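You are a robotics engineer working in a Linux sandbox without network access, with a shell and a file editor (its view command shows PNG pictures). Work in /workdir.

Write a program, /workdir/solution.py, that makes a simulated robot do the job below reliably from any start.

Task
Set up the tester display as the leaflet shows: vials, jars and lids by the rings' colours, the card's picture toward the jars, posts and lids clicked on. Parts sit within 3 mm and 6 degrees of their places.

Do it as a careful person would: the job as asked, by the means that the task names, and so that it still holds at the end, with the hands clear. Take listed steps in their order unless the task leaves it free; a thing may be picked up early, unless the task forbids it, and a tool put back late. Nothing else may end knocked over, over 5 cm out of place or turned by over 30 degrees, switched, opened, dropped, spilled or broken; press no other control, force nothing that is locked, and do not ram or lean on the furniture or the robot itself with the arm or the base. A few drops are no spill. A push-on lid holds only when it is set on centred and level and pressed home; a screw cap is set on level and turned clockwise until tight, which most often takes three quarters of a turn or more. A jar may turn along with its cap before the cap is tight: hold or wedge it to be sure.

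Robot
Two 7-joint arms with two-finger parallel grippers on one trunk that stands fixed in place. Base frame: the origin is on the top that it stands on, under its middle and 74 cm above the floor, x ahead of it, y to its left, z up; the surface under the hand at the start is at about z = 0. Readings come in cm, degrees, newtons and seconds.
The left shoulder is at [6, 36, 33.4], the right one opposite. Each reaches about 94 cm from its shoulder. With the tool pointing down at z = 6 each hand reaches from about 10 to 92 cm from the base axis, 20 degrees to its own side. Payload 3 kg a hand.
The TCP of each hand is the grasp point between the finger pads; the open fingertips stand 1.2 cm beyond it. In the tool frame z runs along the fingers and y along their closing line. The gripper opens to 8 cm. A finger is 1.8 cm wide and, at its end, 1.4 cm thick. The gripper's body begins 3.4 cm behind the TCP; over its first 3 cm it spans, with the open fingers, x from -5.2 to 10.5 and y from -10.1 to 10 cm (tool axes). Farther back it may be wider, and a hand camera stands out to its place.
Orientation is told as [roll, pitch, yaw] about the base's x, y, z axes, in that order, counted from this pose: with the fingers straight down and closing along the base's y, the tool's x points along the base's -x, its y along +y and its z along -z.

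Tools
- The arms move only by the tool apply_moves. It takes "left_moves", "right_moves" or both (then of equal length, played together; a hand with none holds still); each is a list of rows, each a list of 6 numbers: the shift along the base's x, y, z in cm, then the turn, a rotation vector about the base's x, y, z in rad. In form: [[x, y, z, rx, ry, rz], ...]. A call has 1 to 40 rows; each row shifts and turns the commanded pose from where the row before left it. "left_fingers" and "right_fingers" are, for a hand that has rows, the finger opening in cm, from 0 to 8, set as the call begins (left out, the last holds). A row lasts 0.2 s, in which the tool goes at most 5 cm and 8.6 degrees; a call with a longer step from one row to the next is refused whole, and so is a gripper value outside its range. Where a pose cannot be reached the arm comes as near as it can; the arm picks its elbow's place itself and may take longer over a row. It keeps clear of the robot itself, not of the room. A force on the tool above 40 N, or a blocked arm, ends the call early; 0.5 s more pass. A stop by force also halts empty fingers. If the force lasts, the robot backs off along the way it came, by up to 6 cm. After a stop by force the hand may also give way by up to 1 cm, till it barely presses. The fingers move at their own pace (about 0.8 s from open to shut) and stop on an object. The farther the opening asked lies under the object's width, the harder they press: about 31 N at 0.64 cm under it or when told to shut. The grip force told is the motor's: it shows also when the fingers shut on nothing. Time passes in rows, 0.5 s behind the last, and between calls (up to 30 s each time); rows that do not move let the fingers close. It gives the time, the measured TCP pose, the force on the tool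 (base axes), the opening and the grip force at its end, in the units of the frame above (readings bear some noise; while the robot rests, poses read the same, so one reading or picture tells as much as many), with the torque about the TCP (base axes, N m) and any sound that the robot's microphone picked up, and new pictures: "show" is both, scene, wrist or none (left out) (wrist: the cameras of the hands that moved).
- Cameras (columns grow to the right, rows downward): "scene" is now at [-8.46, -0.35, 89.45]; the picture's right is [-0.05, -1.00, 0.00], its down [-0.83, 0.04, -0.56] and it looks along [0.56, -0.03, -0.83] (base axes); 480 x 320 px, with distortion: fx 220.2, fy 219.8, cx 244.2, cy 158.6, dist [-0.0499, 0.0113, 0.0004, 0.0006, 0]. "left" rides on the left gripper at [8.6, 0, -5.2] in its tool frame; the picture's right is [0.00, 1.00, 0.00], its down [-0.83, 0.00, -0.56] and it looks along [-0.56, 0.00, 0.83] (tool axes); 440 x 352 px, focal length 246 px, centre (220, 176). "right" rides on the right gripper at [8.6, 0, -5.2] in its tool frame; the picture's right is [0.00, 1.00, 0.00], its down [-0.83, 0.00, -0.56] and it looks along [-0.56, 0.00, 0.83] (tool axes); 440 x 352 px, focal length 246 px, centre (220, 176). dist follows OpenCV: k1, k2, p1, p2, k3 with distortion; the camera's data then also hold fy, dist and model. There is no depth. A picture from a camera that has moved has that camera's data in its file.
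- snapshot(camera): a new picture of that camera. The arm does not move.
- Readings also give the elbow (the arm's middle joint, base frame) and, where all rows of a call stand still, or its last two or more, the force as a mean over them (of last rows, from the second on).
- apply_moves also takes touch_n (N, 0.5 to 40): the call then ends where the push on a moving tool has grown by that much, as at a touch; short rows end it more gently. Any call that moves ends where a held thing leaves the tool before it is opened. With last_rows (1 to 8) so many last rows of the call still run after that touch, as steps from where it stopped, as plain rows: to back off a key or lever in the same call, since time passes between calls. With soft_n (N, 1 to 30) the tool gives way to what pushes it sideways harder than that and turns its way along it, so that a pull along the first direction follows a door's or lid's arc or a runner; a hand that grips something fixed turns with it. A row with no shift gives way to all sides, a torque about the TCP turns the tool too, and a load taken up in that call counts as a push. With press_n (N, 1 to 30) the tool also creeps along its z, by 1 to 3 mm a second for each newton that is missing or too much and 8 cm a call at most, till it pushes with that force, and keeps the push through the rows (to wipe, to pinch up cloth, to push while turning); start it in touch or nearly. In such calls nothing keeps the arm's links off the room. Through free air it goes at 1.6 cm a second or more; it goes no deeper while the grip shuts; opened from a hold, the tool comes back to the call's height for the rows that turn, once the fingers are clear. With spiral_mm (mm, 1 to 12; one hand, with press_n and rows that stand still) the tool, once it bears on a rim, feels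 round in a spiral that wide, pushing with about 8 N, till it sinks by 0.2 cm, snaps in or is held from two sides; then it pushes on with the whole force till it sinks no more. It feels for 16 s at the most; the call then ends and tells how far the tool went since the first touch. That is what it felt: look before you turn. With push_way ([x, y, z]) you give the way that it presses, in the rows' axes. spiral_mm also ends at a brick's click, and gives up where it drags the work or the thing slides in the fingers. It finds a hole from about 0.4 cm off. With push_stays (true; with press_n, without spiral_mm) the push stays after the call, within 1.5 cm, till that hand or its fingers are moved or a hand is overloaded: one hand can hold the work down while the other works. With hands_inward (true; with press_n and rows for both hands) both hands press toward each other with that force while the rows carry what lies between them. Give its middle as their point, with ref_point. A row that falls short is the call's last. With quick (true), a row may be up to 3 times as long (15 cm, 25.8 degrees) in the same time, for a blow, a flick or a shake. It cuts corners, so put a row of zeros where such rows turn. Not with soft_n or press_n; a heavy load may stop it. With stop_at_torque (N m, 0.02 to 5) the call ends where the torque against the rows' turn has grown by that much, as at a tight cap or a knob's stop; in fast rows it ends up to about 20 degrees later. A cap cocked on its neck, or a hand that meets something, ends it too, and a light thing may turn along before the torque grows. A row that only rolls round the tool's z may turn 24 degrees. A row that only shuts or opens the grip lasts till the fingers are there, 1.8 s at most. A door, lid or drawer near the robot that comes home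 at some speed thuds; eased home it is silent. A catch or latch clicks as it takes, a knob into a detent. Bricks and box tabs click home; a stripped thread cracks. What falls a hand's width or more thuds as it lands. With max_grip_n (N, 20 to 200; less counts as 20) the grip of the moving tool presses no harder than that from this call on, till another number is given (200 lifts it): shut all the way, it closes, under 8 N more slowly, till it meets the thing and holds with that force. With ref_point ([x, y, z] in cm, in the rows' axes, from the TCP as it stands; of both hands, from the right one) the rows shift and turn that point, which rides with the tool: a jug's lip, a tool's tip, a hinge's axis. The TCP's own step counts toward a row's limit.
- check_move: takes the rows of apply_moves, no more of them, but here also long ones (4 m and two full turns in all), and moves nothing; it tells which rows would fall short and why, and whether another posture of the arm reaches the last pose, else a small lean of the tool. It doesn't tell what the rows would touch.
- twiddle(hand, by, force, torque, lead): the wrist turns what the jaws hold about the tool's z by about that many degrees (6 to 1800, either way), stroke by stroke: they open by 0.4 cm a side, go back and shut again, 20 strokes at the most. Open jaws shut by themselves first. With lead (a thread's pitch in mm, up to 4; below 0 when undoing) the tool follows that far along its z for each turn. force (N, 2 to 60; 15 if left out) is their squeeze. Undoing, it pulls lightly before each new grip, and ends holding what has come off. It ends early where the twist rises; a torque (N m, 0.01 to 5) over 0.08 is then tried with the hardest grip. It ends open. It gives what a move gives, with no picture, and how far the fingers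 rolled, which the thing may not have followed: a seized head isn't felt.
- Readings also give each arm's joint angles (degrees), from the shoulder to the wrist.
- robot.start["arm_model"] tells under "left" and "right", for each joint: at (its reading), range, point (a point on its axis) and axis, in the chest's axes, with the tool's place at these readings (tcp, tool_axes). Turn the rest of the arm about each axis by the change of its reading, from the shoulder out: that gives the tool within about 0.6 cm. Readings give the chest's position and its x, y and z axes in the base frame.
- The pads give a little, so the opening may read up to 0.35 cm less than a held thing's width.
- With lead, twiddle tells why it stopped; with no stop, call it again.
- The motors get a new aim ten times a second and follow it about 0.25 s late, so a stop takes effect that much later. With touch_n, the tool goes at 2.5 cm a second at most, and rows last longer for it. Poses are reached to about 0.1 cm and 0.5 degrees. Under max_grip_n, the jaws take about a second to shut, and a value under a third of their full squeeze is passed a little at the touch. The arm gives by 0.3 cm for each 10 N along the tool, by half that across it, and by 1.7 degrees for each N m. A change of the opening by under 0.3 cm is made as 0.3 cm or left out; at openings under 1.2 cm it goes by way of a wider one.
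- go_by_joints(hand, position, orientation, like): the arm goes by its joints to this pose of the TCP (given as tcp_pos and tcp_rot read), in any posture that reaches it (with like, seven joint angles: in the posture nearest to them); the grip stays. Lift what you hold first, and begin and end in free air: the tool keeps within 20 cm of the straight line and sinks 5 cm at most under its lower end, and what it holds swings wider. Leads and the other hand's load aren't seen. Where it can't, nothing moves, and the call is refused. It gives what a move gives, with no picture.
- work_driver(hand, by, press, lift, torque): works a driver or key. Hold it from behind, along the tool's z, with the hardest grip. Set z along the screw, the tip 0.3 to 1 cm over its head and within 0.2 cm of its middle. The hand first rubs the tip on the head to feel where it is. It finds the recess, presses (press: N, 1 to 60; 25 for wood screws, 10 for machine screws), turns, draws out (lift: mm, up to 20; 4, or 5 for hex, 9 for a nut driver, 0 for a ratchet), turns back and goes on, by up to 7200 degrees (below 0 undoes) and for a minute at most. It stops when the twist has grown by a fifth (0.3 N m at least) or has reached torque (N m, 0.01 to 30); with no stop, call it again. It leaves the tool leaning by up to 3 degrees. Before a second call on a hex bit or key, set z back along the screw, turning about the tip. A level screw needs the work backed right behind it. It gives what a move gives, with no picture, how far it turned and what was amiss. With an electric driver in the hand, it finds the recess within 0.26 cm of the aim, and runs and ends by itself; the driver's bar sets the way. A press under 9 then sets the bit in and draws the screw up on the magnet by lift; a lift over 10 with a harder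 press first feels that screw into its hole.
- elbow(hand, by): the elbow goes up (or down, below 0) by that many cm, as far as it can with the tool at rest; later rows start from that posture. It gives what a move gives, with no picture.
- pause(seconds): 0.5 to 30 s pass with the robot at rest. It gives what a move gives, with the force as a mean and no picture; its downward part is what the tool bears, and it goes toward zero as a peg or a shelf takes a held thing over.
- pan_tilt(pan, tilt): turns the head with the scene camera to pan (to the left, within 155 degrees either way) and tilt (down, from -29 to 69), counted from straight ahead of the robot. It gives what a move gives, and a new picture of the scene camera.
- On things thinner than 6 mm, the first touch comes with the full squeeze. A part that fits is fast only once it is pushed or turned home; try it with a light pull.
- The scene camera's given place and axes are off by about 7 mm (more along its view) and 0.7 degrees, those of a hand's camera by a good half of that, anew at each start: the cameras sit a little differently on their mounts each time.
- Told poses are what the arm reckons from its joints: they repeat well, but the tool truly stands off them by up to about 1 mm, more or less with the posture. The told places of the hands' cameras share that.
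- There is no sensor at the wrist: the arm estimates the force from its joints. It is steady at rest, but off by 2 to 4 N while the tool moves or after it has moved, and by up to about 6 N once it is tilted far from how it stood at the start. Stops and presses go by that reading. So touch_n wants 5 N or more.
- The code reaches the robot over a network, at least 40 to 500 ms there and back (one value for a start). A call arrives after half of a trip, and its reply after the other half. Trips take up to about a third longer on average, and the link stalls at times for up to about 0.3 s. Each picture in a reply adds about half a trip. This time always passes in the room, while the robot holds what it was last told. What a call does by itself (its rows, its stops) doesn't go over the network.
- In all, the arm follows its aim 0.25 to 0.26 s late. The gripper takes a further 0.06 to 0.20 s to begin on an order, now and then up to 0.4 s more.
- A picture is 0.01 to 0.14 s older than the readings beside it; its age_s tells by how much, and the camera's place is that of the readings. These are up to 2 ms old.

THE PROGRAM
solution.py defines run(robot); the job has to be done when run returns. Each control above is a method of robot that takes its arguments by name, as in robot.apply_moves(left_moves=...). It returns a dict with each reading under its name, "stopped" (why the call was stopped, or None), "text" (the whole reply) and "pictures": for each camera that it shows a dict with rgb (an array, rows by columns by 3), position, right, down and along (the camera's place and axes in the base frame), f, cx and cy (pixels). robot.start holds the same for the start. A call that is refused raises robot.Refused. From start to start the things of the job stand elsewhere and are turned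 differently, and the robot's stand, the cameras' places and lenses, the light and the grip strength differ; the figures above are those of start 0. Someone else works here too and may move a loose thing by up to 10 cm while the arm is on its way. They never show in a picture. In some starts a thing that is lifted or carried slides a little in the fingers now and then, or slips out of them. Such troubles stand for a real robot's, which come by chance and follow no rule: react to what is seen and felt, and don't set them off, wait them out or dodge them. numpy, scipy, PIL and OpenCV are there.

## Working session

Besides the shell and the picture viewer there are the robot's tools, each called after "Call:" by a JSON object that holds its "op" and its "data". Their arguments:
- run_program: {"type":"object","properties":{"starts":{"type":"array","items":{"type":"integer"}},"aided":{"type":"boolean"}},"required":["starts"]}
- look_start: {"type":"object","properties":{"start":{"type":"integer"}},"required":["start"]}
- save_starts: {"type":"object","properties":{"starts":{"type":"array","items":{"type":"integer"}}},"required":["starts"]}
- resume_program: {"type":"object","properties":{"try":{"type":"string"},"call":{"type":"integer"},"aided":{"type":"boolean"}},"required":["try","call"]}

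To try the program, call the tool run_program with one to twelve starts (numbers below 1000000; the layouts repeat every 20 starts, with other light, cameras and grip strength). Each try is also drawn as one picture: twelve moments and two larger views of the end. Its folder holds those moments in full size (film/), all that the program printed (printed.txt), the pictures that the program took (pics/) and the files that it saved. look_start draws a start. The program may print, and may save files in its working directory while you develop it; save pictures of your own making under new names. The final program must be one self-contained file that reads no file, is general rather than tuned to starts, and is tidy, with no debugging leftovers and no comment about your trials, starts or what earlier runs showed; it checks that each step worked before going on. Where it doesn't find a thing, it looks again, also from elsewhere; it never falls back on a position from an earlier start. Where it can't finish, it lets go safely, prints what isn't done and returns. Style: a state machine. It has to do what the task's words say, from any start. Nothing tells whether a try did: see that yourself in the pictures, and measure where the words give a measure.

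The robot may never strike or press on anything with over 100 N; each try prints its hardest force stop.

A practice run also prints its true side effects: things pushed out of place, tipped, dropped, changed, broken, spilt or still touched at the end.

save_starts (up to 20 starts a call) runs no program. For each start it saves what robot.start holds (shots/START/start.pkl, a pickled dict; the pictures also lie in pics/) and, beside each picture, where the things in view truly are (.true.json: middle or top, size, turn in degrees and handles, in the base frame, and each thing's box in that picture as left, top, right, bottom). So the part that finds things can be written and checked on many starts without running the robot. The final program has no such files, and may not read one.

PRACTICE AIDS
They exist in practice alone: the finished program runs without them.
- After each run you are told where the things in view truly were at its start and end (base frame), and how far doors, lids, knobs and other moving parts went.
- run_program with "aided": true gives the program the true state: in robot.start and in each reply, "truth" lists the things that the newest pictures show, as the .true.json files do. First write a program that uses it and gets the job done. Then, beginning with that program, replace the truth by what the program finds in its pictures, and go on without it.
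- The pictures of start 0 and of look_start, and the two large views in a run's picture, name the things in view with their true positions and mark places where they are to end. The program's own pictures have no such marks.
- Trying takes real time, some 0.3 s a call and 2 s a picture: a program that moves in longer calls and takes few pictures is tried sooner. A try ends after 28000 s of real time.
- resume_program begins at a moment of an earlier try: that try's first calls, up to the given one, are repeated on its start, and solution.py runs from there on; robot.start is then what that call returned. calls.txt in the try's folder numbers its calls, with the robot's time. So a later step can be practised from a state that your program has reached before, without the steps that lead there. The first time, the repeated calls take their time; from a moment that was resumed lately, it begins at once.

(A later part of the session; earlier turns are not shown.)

```bash
cd /workdir; cat dev/p2_parts.py; ls runs/065_start149/pics | tail; cat dev/lib.py
```

```text
# ------------------------------------------------------------------------ the kit and the hand

COLOURS = ("pink", "teal", "orange", "purple")
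BOARD_TOP = 0.6                     # the parts stand on the table or on boards this thick
PLINTH_TOP, RISER_TOP, SLOT_FLOOR, JAR_SHOULDER = 1.4, 2.8, 6.2, 2.4
COLUMNS = (-8.7, -2.9, 2.9, 8.7)    # rings and collars, along the plinth
RING_ROW, RISER_ROW, POST_ROW, POST_SPAN = -5.5, 1.4, 7.1, 7.0


def both_ways(half):
    return -half, half


def plinth_shape(ring_colours):
    solids = [Box("white", both_ways(12.2), both_ways(8.8), (0.4, PLINTH_TOP - 0.02))]
    for x, colour in zip(COLUMNS, ring_colours):
        solids += [Tube(colour, 2.25, z, bore, (x, RING_ROW)) for z, bore in (((PLINTH_TOP, 2.03), 1.99), ((2.03, 2.17), 2.16))]
    for side in (-1, 1):
        solids.append(Tube("steel", 0.37, (PLINTH_TOP, 2.55), at=(side * 5.8, RISER_ROW)))
        for offset in (-0.6, 0.6):
            solids.append(Tube("steel", 0.22, (PLINTH_TOP, 2.33), at=(side * POST_SPAN + offset, POST_ROW)))
    return Shape(solids)


def post_shape(slot="shade", top="grey"):
    """A bar with a slot across its upper end, wider at the mouth."""
    solids = [Box("grey", both_ways(1.3), both_ways(0.9), (0, SLOT_FLOOR - 0.01)),
              Box(slot, both_ways(1.295), both_ways(0.245), (SLOT_FLOOR - 0.02, SLOT_FLOOR))]
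    for side in (-1, 1):
        for paint, half, inner, outer, z in (("grey", 1.3, 0.25, 0.9, (SLOT_FLOOR - 0.02, 7.74)),
                                             ("grey", 1.3, 0.41, 0.9, (7.73, 7.995)),
                                             (slot, 1.295, 0.245, 0.41, (SLOT_FLOOR, 7.75)),
                                             (top, 1.295, 0.413, 0.897, (7.99, 8.0))):
            solids.append(Box(paint, both_ways(half), sorted((side * inner, side * outer)), z))
    return Shape(solids, 180)


SHADED_POST = post_shape("black", "black")      # as it looks under the hand that holds it
POST_ON_WHITE = Shape([Box("black", both_ways(1.3), both_ways(0.9), (0, 8.0))], 180)        # and against the plinth


def riser_shape():
    collars = [Tube("white", 1.47, (RISER_TOP, 4.0), bore=1.24, at=(x, 0)) for x in COLUMNS]
    return Shape([Box("wood", both_ways(10.8), both_ways(2.2), (0, RISER_TOP)), *collars], 180)


def card_shape():
    """The picture is on the side of -y; the back is plain."""
    return Shape([Box("white", both_ways(10.0), (-0.19, 0.2), (0, 8.4)),
                  Box("print", both_ways(9.99), (-0.2, -0.18), (2.4, 8.39)),
                  Box("pale", both_ways(9.99), (-0.2, -0.18), (0.005, 2.4))])


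RIMS = {    # thin white lines on top of a part, as (x, y, weight); a negative weight marks where a line must have ended
    "riser": np.array([(x + 1.35 * np.cos(angle), 1.35 * np.sin(angle), 1) for x in COLUMNS for angle in np.arange(0, 6.2, 0.2)]),
    "card": np.array([(x, 0, 1 if abs(x) < 10 else -1) for x in spread(13.0, 0.2)])}


def holder_shape():
    return Shape([Box("wood", both_ways(5.0), both_ways(1.0), (0, 1.0))])


def vial_shape(colour):
    return Shape([Tube(colour, 1.1, (0, 1.7)), Tube("white", 1.12, (1.7, 3.58)), Tube(colour, 1.1, (3.58, 4.0)),
                  Tube(colour, 0.95, (4.0, 4.25)), Tube(colour, 0.75, (4.25, 6.28))], 0)


def jar_shape(colour):
    return Shape([Tube(colour, 1.9, (0, JAR_SHOULDER)), Tube(colour, 1.52, (JAR_SHOULDER, 3.08)),
                  Tube("white", 1.38, (3.08, 3.11))], 0)


def lid_shape(colour):
    return Shape([Tube(colour, 1.9, (0, 1.15), bore=1.6), Tube(colour, 1.83, (0.95, 1.29)), Tube("white", 0.91, (1.29, 1.31)),
                  Tube(f"dark {colour}", 1.61, (0.01, 0.95), bore=1.59)], 0)


def leaflet_shape():
    """The leaflet on its stand, facing -y."""
    sheet = Slanted(Box("white", both_ways(20.8), (0, 30.0), (-0.2, 0)), pose_of(axes=turn("x", 60)))
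    return Shape([sheet, Box("white", both_ways(20.8), (0, 19.0), (0, 0.2))])


@cache
def fingers_shape(opening):
    solids = []
    for side in (-1, 1):
        for paint, half, inner, outer, z in (("black", 0.9, 0.0, 1.4, (-0.8, 1.2)), ("steel", 0.95, 0.3, 2.0, (-1.7, -0.8)),
                                             ("steel", 1.05, 0.9, 2.7, (-3.7, -1.7))):
            y = sorted((side * (opening / 2 + inner), side * (opening / 2 + outer)))
            solids.append(Box(paint, both_ways(half), y, z))
    return Shape(solids)


HAND_BODY = Shape([
    Box("white", both_ways(2.1), both_ways(10.3), (-7.0, -3.6)),
    Box("white", both_ways(3.1), both_ways(10.3), (-10.5, -7.0)),
    Box("grey", (-5.25, -2.0), both_ways(1.7), (-8.0, -4.2)),
    Box("grey", (7.5, 11.2), both_ways(1.6), (-8.0, -4.2)),
    Box("grey", (2.0, 7.5), both_ways(0.7), (-10.0, -6.4)),
    Tube("white", 9.0, (-15.0, -10.5)),
    Tube("white", 5.5, (-30.0, -15.0))])
SHOULDER = Shape([Tube("white", 9.5, (0, 10.0)), Tube("white", 12.0, (10.0, 43.0))])      # with room to turn
NECK = Shape([Tube("black", 6.5, (0, 28.0)), Tube("black", 5.0, (28.0, 70.0), at=(-5.0, 0))])
CAMERA_IN_TOOL = pose_of((8.6, 0, -5.2), np.array([[0, 1, 0], [-0.828, 0, -0.5608], [-0.5608, 0, 0.828]]).T)
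042_right.json
042_right.png
047_right.json
047_right.png
053_right.json
053_right.png
056_right.json
056_right.png
060_right.json
060_right.png
import warnings, glob, json, pickle, time, os
import numpy as np, cv2
_src=''.join(open(f).read() for f in sorted(glob.glob('/workdir/dev/p[0-9]_*.py')))
if not os.path.exists('/workdir/tmp/sol.py') or open('/workdir/tmp/sol.py').read()!=_src:
    open(f'/workdir/tmp/sol{os.getpid()}','w').write(_src); os.replace(f'/workdir/tmp/sol{os.getpid()}','/workdir/tmp/sol.py')
import sys; sys.path.insert(0,'/workdir/tmp'); sys.path.insert(0,'/workdir/dev')
from sol import *
from mont import mont
np.set_printoptions(precision=2,suppress=True,linewidth=200)
def load(png):
    p=json.load(open(png[:-4]+'.json')); p['rgb']=cv2.imread(png)[:,:,::-1].copy(); return p
def draw(view,items,sc=2,crop=None,text=None):
    im=cv2.resize((np.sqrt(view.linear)*255).astype(np.uint8)[:,:,::-1],None,fx=sc,fy=sc,interpolation=cv2.INTER_CUBIC); U=[]
    for s,pose in items:
        px=np.linalg.norm(apply(pose,s.middle)-view.eye)/view.focal
        o=outline_of(s,pose,view.eye,max(1.5,7/sc)*px,0.02)
        uv=(view.project(apply(pose,o.points))+.5)*sc-.5; U.append(uv)
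        for u in np.clip(uv,-9999,9999): cv2.circle(im,tuple(int(round(a)) for a in u),1 if sc>1.5 else 0,(0,255,0),-1)
    if crop:
        U=np.vstack(U); m=(U.min(0)+U.max(0))/2
        im=cv2.getRectSubPix(im,crop,(float(np.clip(m[0],0,im.shape[1]-1)),float(np.clip(m[1],0,im.shape[0]-1))))
    if text: cv2.putText(im,text,(4,16),0,0.5,(0,0,255),1)
    return im
def truth(s):
    return json.load(open(f'/workdir/shots/{s%20}/pics/000_scene.true.json'))['things']
def draw_fit(view,shape,pose,sc=4,crop=(600,400),blockers=(),text=None):
    im=cv2.resize((np.sqrt(view.linear)*255).astype(np.uint8)[:,:,::-1],None,fx=sc,fy=sc,interpolation=cv2.INTER_CUBIC)
    pixel=max(np.linalg.norm(apply(pose,shape.middle)-view.eye),8.0)/view.focal
    o=visible_outline(view,shape,pose,view.may_hide(shape,pose,blockers))[0]
    uv=(view.project(apply(pose,shape.skin))+.5)*sc-.5
    if len(o.points):
        off,w,n=find_edges(view,o,pose,1.5)
        uv=(view.project(apply(pose,o.points))+.5)*sc-.5
        g=np.minimum(2*w,1)*ramp(np.abs(off),1.3,0.6)
        for u,k,st in zip(np.clip(uv,-9999,9999),g,np.linalg.norm(o.step,axis=1)): cv2.circle(im,tuple(int(round(a)) for a in u),2 if st>.7 and sc>2.5 else 1,(0,int(255*k),int(255*(1-k))),-1)
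    if crop:
        m=(uv.min(0)+uv.max(0))/2
        im=cv2.getRectSubPix(im,crop,(float(np.clip(m[0],0,im.shape[1]-1)),float(np.clip(m[1],0,im.shape[0]-1))))
    if text: cv2.putText(im,text,(4,16),0,0.5,(0,0,255),1)
    return im

class Run:
    def __init__(s,name):
        s.dir=sorted(glob.glob(f'/workdir/runs/{name}*'),key=len)[0] if not name.startswith('/') else name
        s.rec=pickle.load(open(s.dir+'/rec.pkl','rb'))
        s.pics=[f for f in sorted(glob.glob(s.dir+'/pics/*.png'),key=lambda f:int(f.split('/')[-1].split('_')[0])) if not f.split('/')[-1].startswith('000_')]
        s.first=min(r['n'] for r in s.rec) if s.rec else 1
        s.off=0
    def view(s,r):
        v=View(load(s.pics[r['n']-1-s.off]),r['gains'],r['mount'])
        if r['tool'] is not None: v.blockers=[(fingers_shape(r['gap']),r['tool'])]
        return v
    def get(s,n,thing=None,kind=None): return [r for r in s.rec if r['n']==n and (thing is None or r['thing']==thing) and (kind is None or r['kind']==kind)]
    def show(s,n,thing,sc=4,crop=(560,460),kind=None,i=-1):
        r=s.get(n,thing,kind)[i]
        return draw_fit(s.view(r),shape_of(thing),r['pose'],sc,crop,others(r),f"{n} {thing} q{r['q']:.2f}")
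_sh={}
def shape_of(name):
    if name not in _sh:
        w=name.split()
        _sh[name]=plinth_shape(COLOURS) if name=='plinth' else globals()[w[-1]+'_shape'](*w[:-1])
    return _sh[name]
def others(r): return [(shape_of(n),p) for n,p in r['others']]
def ps(p): return f'({p[0,3]:.2f},{p[1,3]:.2f},{p[2,3]:.2f}) y{yaw_of(p):.1f} t{tilt_of(p):.1f}'
def plinth_of(R):
    r=[r for r in R.rec if r['thing']=='plinth'][0]
    return plinth_shape(read_rings([(R.view(r),r['pose'])])[1])
def overlay(view,items,sc,centre,size,text=''):
    """items: (shape,pose,blockers)"""
    im=cv2.resize((np.sqrt(view.linear)*255).astype(np.uint8)[:,:,::-1],None,fx=sc,fy=sc,interpolation=cv2.INTER_CUBIC)
    for shape,pose,B in items:
        o=visible_outline(view,shape,pose,view.may_hide(shape,pose,B))[0]
        if not len(o.points): continue
        off,w,n=find_edges(view,o,pose,1.5)
        uv=(view.project(apply(pose,o.points))+.5)*sc-.5
        g=np.minimum(2*w,1)*ramp(np.abs(off),1.3,0.6)
        for u,k in zip(np.clip(uv,-9999,9999),g): cv2.circle(im,tuple(int(round(a)) for a in u),1,(0,int(255*k),int(255*(1-k))),-1)
    im=cv2.getRectSubPix(im,size,(float(centre[0]*sc),float(centre[1]*sc)))
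    cv2.putText(im,text,(4,16),0,0.5,(0,0,255),1); return im

def state_of(path):
    import sol
    class U(pickle.Unpickler):
        def persistent_load(self,k): return {} if k=='dict' else getattr(sol,k)
    job,name,call,pic=U(open(glob.glob('/workdir/runs/'+path)[0] if not path.startswith('/') else path,'rb')).load()
    return job


def _on_level(self,pixels,z):
    rays=self.rays_through(pixels); return self.eye+rays*((z-self.eye[2])/np.minimum(rays[:,2],-1e-3))[:,None]
View.on_level=_on_level
```

```bash
cd /workdir; cat dev/p3_vision.py
```

```text
# ----------------------------------------------------------------------------------- vision

CHANNELS = (*COLOURS, "coloured", "wood", "neutral", "light")


@cache
def look_of(paint):
    """What a paint is expected to show in a view's channels: on a side, and on a face that looks up."""
    if paint and paint.startswith("dark"):
        return [look[:-1] + [-0.6] for look in look_of(paint.split()[1])]
    lights = {"white": (0.3, 1.0), "grey": (-0.5, 0.3), "shade": (-0.6, -0.6), "black": (-1.3, -1.3), "steel": (0.2, 0.2),
              "wood": (-0.5, 0.3)}.get(paint, (0.0, 0.0))
    blends = {None: {"wood": 0.4, "neutral": 0.6}, "print": {"teal": 0.45, "neutral": 0.55},
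              "pale": {"teal": 0.22, "wood": 0.2, "neutral": 0.58}}
    shares = blends.get(paint, {paint if paint in CHANNELS else "neutral": 1.0})
    return [[shares.get(channel, 0.0) for channel in CHANNELS[:-1]] + [light] for light in lights]


def looks_along(shape, pose, eye, rays):
    """How far off a posed shape is along each ray (inf beside it), and what the channels should show there."""
    reach, index, face = shape.cast(apply(inverse(pose), eye), rays @ pose[:3, :3])
    upward = np.abs(pose[2, :3]).argmax()
    lit = face == (upward if shape.symmetry or upward == 2 else 0)
    looks = np.array([look_of(solid.paint) for solid in shape.solids] + [look_of(None)])
    return reach, looks[index, lit.astype(int)]


def ramp(value, start, end):
    return np.clip((value - start) / (end - start), 0, 1)


def white_balance(rgb):
    """Channel gains that turn the prevailing colour of a picture, that of the table, into grey."""
    pixels = rgb[rgb.shape[0] // 12:rgb.shape[0] * 2 // 3].reshape(-1, 3).astype(float)
    pixels = pixels[(pixels.max(axis=1) < 235) & (pixels.min(axis=1) > 25)]
    tints = np.log(pixels) - np.log(pixels).mean(axis=1, keepdims=True)
    tint = np.median(tints, axis=0)
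    for reach in (0.2, 0.12, 0.08):
        off = np.linalg.norm(tints - tint, axis=1)
        tint = np.median(tints[off <= max(reach, np.percentile(off, 10))], axis=0)
    return np.exp(tint.max() - tint)


class View:
    """A picture, the camera's pose, and for each pixel how much it looks like each paint."""

    def __init__(self, picture, gains, mount=None):
        rgb, self.focal = np.asarray(picture["rgb"], np.uint8), picture["f"]
        self.centre = np.array([picture["cx"], picture["cy"]]) - 0.5
        if picture.get("dist") is not None:
            ideal = np.array([[self.focal, 0, self.centre[0]], [0, self.focal, self.centre[1]], [0, 0, 1]])
            lens = ideal.copy()
            lens[1, 1] = picture.get("fy", self.focal)
            rgb = cv2.undistort(rgb, lens, np.asarray(picture["dist"], float), None, ideal)
        axes = Rotation.from_matrix(np.array([picture[key] for key in ("right", "down", "along")]).T)
        self.told = pose_of(picture["position"], axes.as_matrix())
        self.pose = self.told if mount is None else self.told @ mount
        self.size = np.array(rgb.shape[1::-1])
        self.linear = (rgb.astype(np.float32) / 255) ** 2
        self.channels, self.yellow = self.classify(cv2.GaussianBlur(rgb.astype(np.float32) / 255, (0, 0), 0.6), gains)
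        self.blurred, self.blockers = {}, []

    @staticmethod
    def classify(rgb, gains):
        burnt, rgb = ramp(rgb, 0.92, 0.98), rgb * gains.astype(np.float32)
        likely = rgb.max(axis=2, keepdims=True).repeat(3, axis=2)       # what an over-exposed channel would show
        likely[..., 0] = np.maximum(likely[..., 0], 1.7 * rgb[..., 1] - 0.7 * rgb[..., 2])
        rgb = rgb + burnt * (likely - rgb)
        hue = cv2.cvtColor(rgb, cv2.COLOR_RGB2HSV)[..., 0]
        strength = np.ptp(rgb, axis=2) / (rgb.max(axis=2) + 0.04)

        def tint(middle, width, faint):
            return ramp(np.abs(wrap(hue - middle)), 1.7 * width, width) * ramp(strength, faint, faint + 0.2)

        warm = tint(28, 13, 0.2)
        deep = ramp((rgb[..., 0] - rgb[..., 1]) / (rgb[..., 0] + 0.04), 0.31, 0.42)
        colours = [tint(338, 16, 0.12), tint(168, 25, 0.12), warm * deep, tint(272, 22, 0.1)]
        light = np.log(rgb.mean(axis=2) + 0.05)
        channels = [*colours, np.max(colours, axis=0), warm * (1 - deep), ramp(strength, 0.42, 0.17), light]
        return np.stack(channels, axis=-1).astype(np.float32), tint(50, 5, 0.55)

    @property
    def eye(self):
        return self.pose[:3, 3]

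    def project(self, points):
        local = (points - self.eye) @ self.pose[:3, :3]
        return local[..., :2] / np.maximum(local[..., 2:], 1e-3) * self.focal + self.centre

    def rays_through(self, pixels):
        return unit(np.column_stack([(pixels - self.centre) / self.focal, np.ones(len(pixels))]) @ self.pose[:3, :3].T)

    def inside(self, pixels, margin=3):
        return np.all((pixels > margin) & (pixels < self.size - 1 - margin), axis=-1)

    def channels_at(self, pixels, blur=0):
        if blur not in self.blurred:
            self.blurred[blur] = cv2.blur(self.channels, (2 * blur + 1, 2 * blur + 1))
        pixels = np.clip(pixels + 0.5, 0, self.size - 1).astype(np.int32)
        return self.blurred[blur].reshape(-1, len(CHANNELS)).take(pixels[..., 1] * self.size[0] + pixels[..., 0], axis=0)

    def near_paint(self, points, paint, pixels):
        size = 2 * int(pixels) + 1
        mask = cv2.dilate((self.channels[..., CHANNELS.index(paint)] > 0.5).astype(np.uint8), np.ones((size, size)))
        column, row = np.rint(self.project(points)).astype(int).T
        return mask[row, column] > 0

    def may_hide(self, shape, pose, bodies):
        """Those of the bodies, and of the view's own blockers, that are in line with a shape."""
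        def cone(shape, pose):
            toward = apply(pose, shape.middle) - self.eye
            return unit(toward), np.arcsin(min(1.0, (shape.radius + 1) / np.linalg.norm(toward)))

        axis, width = cone(shape, pose)
        bodies = [(body, *cone(*body)) for body in [*self.blockers, *bodies]]
        return [body for body, toward, wide in bodies if toward @ axis > np.cos(min(np.pi, width + wide))]

    def meets(self, points, bodies):
        """On the rays through these points: how far behind each the nearest body is, and its look."""
        rays, reach = unit(points - self.eye), np.linalg.norm(points - self.eye, axis=1)
        nearest, looks = np.full(len(points), np.inf), np.zeros((len(points), len(CHANNELS)))
        for shape, pose in bodies:
            toward = apply(pose, shape.middle) - self.eye
            near = np.flatnonzero(toward @ toward - (rays @ toward) ** 2 < shape.radius ** 2)
            if len(near):
                met, look = looks_along(shape, pose, self.eye, rays[near])
                nearer = met < nearest[near]
                nearest[near[nearer]], looks[near[nearer]] = met[nearer], look[nearer]
        return nearest - reach, looks


@dataclass
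class Outline:
    """Points on the lines that a shape shows to an eye, in the shape's frame."""
    points: np.ndarray
    across: np.ndarray      # unit vectors across the lines, square to the line of sight
    length: np.ndarray      # less than 1 for foreshortened lines
    looks: np.ndarray       # what the channels should show on either side
    depth: np.ndarray       # how far behind the line the shape is on that side (inf beside it)

    @property
    def step(self):
        return self.looks[:, 0] - self.looks[:, 1]

    @property
    def matters(self):
        return np.minimum((self.step ** 2).sum(axis=1), 1) * self.length

    def only(self, keep):
        return Outline(*(values[keep] for values in vars(self).values()))

    def distinct(self):
        return self.only(((self.step ** 2).sum(axis=1) > 0.12) & (self.matters > 0.03))


def outline_of(shape, pose, eye, spacing, blur):
    points, tangents = shape.edges(apply(inverse(pose), eye), spacing)
    sights = points - apply(inverse(pose), eye)
    across = np.cross(unit(sights), tangents)
    across, length = unit(across), np.linalg.norm(across, axis=1)

    def either_side(offset):
        rays = unit(sights[:, None] + across[:, None] * [[offset], [-offset]]).reshape(-1, 3)
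        met, looks = looks_along(shape, pose, eye, rays @ pose[:3, :3].T)
        return met.reshape(-1, 2) - np.linalg.norm(sights, axis=1)[:, None], looks.reshape(-1, 2, len(CHANNELS))

    behind, sharp = either_side(0.015)
    shows = (np.abs(behind).min(axis=1) < 0.3) & (behind.max(axis=1) > -0.1)
    points, sights, across, length, sharp = (values[shows] for values in (points, sights, across, length, sharp))
    behind, looks = either_side(blur)
    outline = Outline(points, across, length, looks, behind)
    return outline.only(((sharp[:, 0] - sharp[:, 1] - 0.5 * outline.step) * outline.step).sum(axis=1) > 0).distinct()


def evidence(step, measured):
    """How well measured changes across lines agree with the expected ones, 1 at best."""
    return np.clip(np.einsum("...c,...c", unit(step).astype(np.float32), measured) / 0.6, -0.5, 1)


@dataclass
class Match:
    pose: np.ndarray
    quality: float = 0.0        # the share of the outline in view that the picture bears out
    in_view: float = 0.0        # the share of the outline that is in the picture and not hidden
    painted: float = 0.0        # how well the shape's own paints show within it
    covariance: np.ndarray = None

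    @property
    def score(self):
        """How sure it is that this is the thing, when nothing says that it should be here."""
        return self.quality * self.painted * min(1.0, 0.25 + self.in_view / 1.2)


def find_edges(view, outline, pose, reach):
    """Looks across the outline for edges: their offsets in pixels, their weights, the normals."""
    points = apply(pose, outline.points)
    pixels = view.project(points)
    normals = unit(view.project(points + 0.01 * outline.across @ pose[:3, :3].T) - pixels)
    offsets = np.arange(-reach - 1.5, reach + 1.6, 0.5)
    line = pixels[:, None] + normals[:, None] * offsets[:, None]
    along = normals[:, None, ::-1] * [0.8, -0.8]
    profile = sum(cv2.remap(view.linear, (line + k * along).astype(np.float32), None, cv2.INTER_CUBIC,
                            borderMode=cv2.BORDER_REPLICATE) for k in (-1, 0, 1)) / 3
    slope = np.linalg.norm(profile[:, 2:] - profile[:, :-2], axis=2)
    before, middle, after = slope[:, 1:-3], slope[:, 2:-2], slope[:, 3:-1]
    level = np.linalg.norm(profile[:, 6:] + profile[:, :-6], axis=2) / 2 + 0.02
    channels = view.channels_at(line)
    agrees = evidence(outline.step[:, None], channels[:, 6:] - channels[:, :-6])
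    weight = (middle >= before) & (middle > after)
    weight = weight * ramp(middle / level, 0.03, 0.2) * ramp(agrees, 0.0, 0.4)
    best = (weight * np.exp(-(offsets[3:-3] / (reach + 0.5)) ** 2)).argmax(axis=1)
    at = np.arange(len(best)), best
    bend = np.minimum(before[at] - 2 * middle[at] + after[at], -1e-9)
    return offsets[3:-3][best] + np.clip(0.25 * (before[at] - after[at]) / bend, -0.3, 0.3), weight[at], normals


def visible_outline(view, shape, pose, bodies):
    """The part of a shape's outline that the view should show among the bodies, and its share of the whole."""
    pixel = max(np.linalg.norm(apply(pose, shape.middle) - view.eye), 8.0) / view.focal
    whole = outline_of(shape, pose, view.eye, 3 * pixel, 1.3 * pixel)
    sides = whole.points[:, None] + whole.across[:, None] * [[2.5 * pixel], [-2.5 * pixel]]
    behind, backdrop = view.meets(apply(pose, sides).reshape(-1, 3), bodies)
    behind, backdrop = behind.reshape(-1, 2), backdrop.reshape(whole.looks.shape)
    covered = behind < whole.depth - 2 * pixel
    whole.looks, whole.depth = np.where(covered[..., None], backdrop, whole.looks), np.where(covered, np.inf, whole.depth)
    shows = view.inside(view.project(apply(pose, whole.points))) & (behind.min(axis=1) > -0.25 - 5 * pixel)
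    wood = CHANNELS.index("wood")
    on_board = np.isinf(whole.depth) & (view.channels_at(view.project(apply(pose, sides)))[..., wood] > 0.5)
    blends_in = (on_board & (whole.looks[:, ::-1, wood] == 1)).any(axis=1)
    return whole.only(shows & ~blends_in).distinct(), shows.mean() if len(shows) else 0.0


def bias_of(view, shape, pose):
    """The covariance of what no number of edge points averages out: blur, shading and the camera's own error."""
    sight = apply(pose, shape.middle) - view.eye
    distance, size = np.linalg.norm(sight), np.sort(shape.half)[1:].mean()
    edge = 0.01 + 0.25 * distance / view.focal
    about_middle = covariance_of([0.03 + 0.003 * distance] * 3 + [0.1 + np.degrees(edge / size)] * 3)
    about_middle[:3, :3] += np.outer(sight, sight) * (edge / size) ** 2
    to_origin = np.eye(6)
    to_origin[:3, 3:] = np.cross(np.eye(3), pose[:3, :3] @ shape.middle)
    return to_origin @ about_middle @ to_origin.T


def fit(view, shape, anchor, doubt, blockers=(), reaches=(5, 3, 2, 1.5, 1.5), start=None):
    """Moves a shape, within the covariance `doubt` of a pose, until its outline lies on the picture's edges."""
    pose, stiffness = anchor if start is None else start, np.linalg.inv(doubt)
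    blockers = view.may_hide(shape, pose, blockers)
    for reach in reaches:
        outline, in_view = visible_outline(view, shape, pose, blockers)
        if len(outline.points) < 12:
            return Match(pose)
        offsets, weights, normals = find_edges(view, outline, pose, reach)
        points = apply(pose, outline.points)
        pixels = view.project(points)
        shifts = np.column_stack([((view.project(points + 1e-4 * axis) - pixels) * normals).sum(axis=1) / 1e-4
                                  for axis in np.eye(3)])
        jacobian = np.hstack([shifts, np.cross(points - pose[:3, 3], shifts)])
        trust = weights * outline.matters
        trust = trust / 0.3 ** 2 / max(1.0, np.sqrt(trust.sum() / 10))
        twist, pull = np.zeros(6), stiffness @ twist_between(pose, anchor)
        for slack in np.geomspace(reach, max(0.5, reach / 4), 5):
            robust = trust / (1 + ((offsets - jacobian @ twist) / slack) ** 2) ** 2
            covariance = np.linalg.inv(jacobian.T @ (jacobian * robust[:, None]) + stiffness)
            twist = covariance @ (jacobian.T @ (robust * offsets) + pull)
        pose = nudged(pose, twist)
    on_edge = np.minimum(2 * weights, 1) * ramp(np.abs(offsets - jacobian @ twist), 1.3, 0.6)
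    pinning = outline.matters[:, None] * outline.across ** 2
    pinned = ((on_edge @ pinning + 1) / (pinning.sum(axis=0) + 1))[shape.half.argmax()]
    sides = view.channels_at(pixels[:, None] + normals[:, None] * np.array([1.5, -1.5])[:, None])
    own = np.isfinite(outline.depth)
    paints = outline.looks[own][:, :-1].argmax(axis=1)
    shown = sides[own][np.arange(len(paints)), paints]
    painted = min([1.0] + [np.mean(shown[paints == paint]) + 2.0 / np.sum(paints == paint) for paint in np.unique(paints)])
    quality = np.average(on_edge, weights=outline.matters) * ramp(pinned, -0.2, 0.5)
    return Match(pose, quality, in_view, ramp(painted, 0.0, 0.35), covariance + bias_of(view, shape, pose))


def best_fit(view, shape, pose, doubt, blockers=()):
    """As `fit`, but tried from all round the pose where the outline may have caught on a wrong edge."""
    best = fit(view, shape, pose, doubt, blockers)
    if best.quality < 0.93 and best.in_view > 0.1:
        step = 4 * np.linalg.norm(apply(pose, shape.skin) - view.eye, axis=1).min() / view.focal
        for shift in ((0, 0, 0), (1, 0, 0), (-1, 0, 0), (0, 1, 0), (0, -1, 0)):
            match = fit(view, shape, pose, doubt, blockers, (2.5, 2, 1.5, 1.5), shifted(pose, step * np.array(shift)))
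            best = match if match.quality > best.quality + 0.02 else best
    return best


def within_outline(view, shape, pose, bodies):
    """Pixels at which a shape should show among the bodies, its look there, and that of what is behind it."""
    corners = np.clip(view.project(apply(pose, shape.skin)), 0, view.size)
    pixels = np.stack(np.meshgrid(*np.linspace(corners.min(axis=0), corners.max(axis=0), 16).T), axis=-1).reshape(-1, 2)
    rays = view.rays_through(pixels)
    reach, looks = looks_along(shape, pose, view.eye, rays)
    met = np.flatnonzero(np.isfinite(reach) & view.inside(pixels))
    behind, backdrop = view.meets(view.eye + rays[met] * reach[met, None], view.may_hide(shape, pose, bodies))
    shows = behind > -0.3
    return pixels[met[shows]], looks[met[shows]], backdrop[shows]


def has_colour(view, shape, pose, bodies, paint):
    """False if another colour prevails within a shape's outline. At its edges, purple on wood passes for pink."""
    pixels, looks, _ = within_outline(view, shape, pose, bodies)
    channel = CHANNELS.index(paint)
    votes = (view.channels_at(pixels[looks[:, channel] > 0.5], blur=1)[:, :len(COLOURS)] ** 2).sum(axis=0)
    votes[COLOURS.index("pink")] /= 2
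    return votes.max() < votes[channel] + 1


def stands_out(view, shape, pose, bodies, paint):
    """False if other bodies of the same paint account for what is seen within a shape's outline as well as it does."""
    pixels, looks, backdrop = within_outline(view, shape, pose, bodies)
    channel = CHANNELS.index(paint)
    seen = ramp(view.channels_at(pixels)[:, channel], 0.05, 0.5)
    gains = np.abs(seen - backdrop[:, channel]) - np.abs(seen - looks[:, channel])
    return backdrop[:, channel].sum() < 0.25 * len(gains) or gains.sum() > 0.06 * len(gains)


def template_of(shape, pose, eye, slack):
    """A thinned outline for searching, kept for eyes that look from about the same direction."""
    toward = apply(inverse(pose), eye) - shape.middle
    key = (np.abs(pose[2, :3]).argmax(), round(np.degrees(np.arctan2(toward[1], toward[0])) / 15), round(np.log(slack) * 3),
           round(np.degrees(np.arccos(unit(toward)[2])) / 8), round(np.log(np.linalg.norm(toward)) * 4))
    if key not in shape.templates:
        outline = outline_of(shape, pose, eye, slack, 0.7 * slack)
        draw = np.random.default_rng(0).random(len(outline.matters)) ** (1 / outline.matters)
        shape.templates[key] = outline.only(np.argsort(-draw)[:96])
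    return shape.templates[key]


def grid(middle, radius, step, height):
    line = np.arange(-radius, radius + step / 2, step)
    x, y = np.meshgrid(line, line)
    return np.stack([x + middle[0], y + middle[1], 0 * x + height], axis=-1)[np.hypot(x, y) <= radius + step]


def best_places(found, count):
    """Of (score, x, y, yaw), the best few that are apart from each other."""
    places = []
    for _, *place in sorted(found, reverse=True):
        if len(places) < count and all(np.hypot(*np.subtract(place, other)[:2]) > 2 for other in places):
            places.append(place)
    return places


def search_rims(view, rims, height, middle, radius, count=3):
    """The likeliest (x, y, yaw) of a pattern of thin white lines at a height, given as points (x, y, weight)."""
    cell, margin = 0.25, 14.0
    ridges = cv2.morphologyEx(np.sqrt(view.linear).min(axis=2), cv2.MORPH_TOPHAT, np.ones((11, 11)))
    line = np.arange(-radius - margin, radius + margin, cell)
    x, y = np.meshgrid(line + middle[0], line + middle[1])
    pixels = view.project(np.stack([x, y, 0 * x + height], axis=-1)).astype(np.float32)
    level = cv2.remap(ramp(ridges, 0.06, 0.35), pixels, None, cv2.INTER_LINEAR)
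    level = cv2.dilate(level, np.ones((3, 3))) - 0.7 * cv2.blur(level, (13, 13))
    found, bins = [], np.arange(-margin - cell / 2, margin + cell, cell)
    for yaw in range(0, 180, 2):
        across, along = (rims[:, :2] @ turn("z", yaw)[:2, :2].T).T
        kernel = np.histogram2d(along, across, bins, weights=rims[:, 2])[0]
        agrees = cv2.filter2D(level, -1, kernel, borderType=cv2.BORDER_CONSTANT)
        best = agrees.argmax()
        found.append((agrees.flat[best], x.flat[best], y.flat[best], yaw))
    return best_places(found, count)


def search_lying(view, shape, rest, middle, radius, count=3):
    """As `search`, for a grey bar on its side. It is found by its plain upper face, whatever lies around it."""
    rest = upright(0, 0, 0, -np.degrees(np.arctan2(rest[1, 2], rest[0, 2]))) @ rest
    rest = shifted(rest, -apply(rest, shape.middle) * [1, 1, 0])
    cell, found, corner = 0.2, [], apply(rest, shape.skin).max(axis=0)
    line = np.arange(-radius - corner[0], radius + corner[0], cell)
    level = np.stack([*np.meshgrid(line, line), np.full((len(line), len(line)), corner[2])], axis=-1)
    long, wide = np.rint(corner[:2] / cell).astype(int).tolist()
    for yaw in range(0, 180, 5):
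        points = apply(upright(*middle[:2], 0, yaw), level)
        pixels = view.project(points)
        seen = view.channels_at(pixels)[..., CHANNELS.index("neutral"):]
        across, along = (ramp(np.abs(np.gradient(seen, axis=axis)).sum(axis=2), 0.015, 0.05) for axis in (0, 1))
        sides = cv2.blur(cv2.dilate(across, np.ones((3, 1))), (2 * long - 1, 1))
        ends = cv2.blur(cv2.dilate(along, np.ones((1, 3))), (1, 2 * wide - 1))
        plain = cv2.blur(seen[..., 0] * (1 - np.maximum(across, along)) * view.inside(pixels), (2 * long - 5, 2 * wide - 5))
        agrees = plain * np.roll(sides, wide, 0) * np.roll(sides, -wide, 0) * (np.roll(ends, long, 1) + np.roll(ends, -long, 1))
        best = agrees.argmax()
        found.append((agrees.flat[best], *points.reshape(-1, 3)[best, :2], yaw))
    return [upright(x, y, 0, yaw + flip) @ rest for x, y, yaw in best_places(found, count) for flip in (0, 180)]


def search(view, shape, rest, middle, radius, paint=None, gain=1.0, count=4):
    """The likeliest poses of a shape that rests as in `rest`, turned anyhow, within `radius` of `middle`."""
    centre = apply(rest, shape.middle)
    rest = shifted(rest, -centre * [1, 1, 0])
    distance = np.linalg.norm(view.eye - [middle[0], middle[1], centre[2]])
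    slack = max(2 * distance / view.focal, shape.radius / 14)
    spots = grid(middle, radius, 1.4 * slack, centre[2])
    spots = spots[view.inside(view.project(spots))]
    if paint is not None:
        spots = spots[view.near_paint(spots, paint, shape.half[:2].max() * view.focal / distance)]
    period = shape.symmetry if abs(rest[2, 2]) > 0.999 else 360
    span = np.linalg.norm(apply(rest, shape.skin)[:, :2], axis=1).max()
    yaws = np.linspace(0, period, max(1, int(np.radians(period) * span / slack / 1.2)), endpoint=False)
    tiles = np.floor(spots[:, :2] / (0.3 * distance))
    found = []
    for tile in np.unique(tiles, axis=0):
        for yaw in yaws:
            origins, turned = spots[(tiles == tile).all(axis=1)] * [1, 1, 0], upright(0, 0, 0, yaw) @ rest
            template = template_of(shape, turned, view.eye - origins.mean(axis=0), slack)
            points, across = apply(turned, template.points), slack * template.across @ turned[:3, :3].T
            total, blur = np.zeros(len(origins)), int(0.8 * slack * view.focal / np.linalg.norm(view.eye - origins[0]))
            for stage, keep in ((slice(0, 16), 20 + len(origins) // 8), (slice(16, 48), 10), (slice(48, 96), 2)):
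                ahead, behind = (view.project(origins[:, None] + points[stage] + side * across[stage]) for side in (1, -1))
                agrees = evidence(template.step[stage], gain * (view.channels_at(ahead, blur) - view.channels_at(behind, blur)))
                total = total + np.where(view.inside(ahead), agrees, 0.15).sum(axis=1)
                best = np.argsort(-total)[:keep]
                origins, total = origins[best], total[best]
            found += [(score / max(len(points), 24), shifted(turned, origin)) for score, origin in zip(total, origins)]
    poses = []
    for _, pose in sorted(found, key=lambda entry: -entry[0]):
        if len(poses) < count and all(shape.separation(pose, other) > 4 * slack for other in poses):
            poses.append(pose)
    return poses
```

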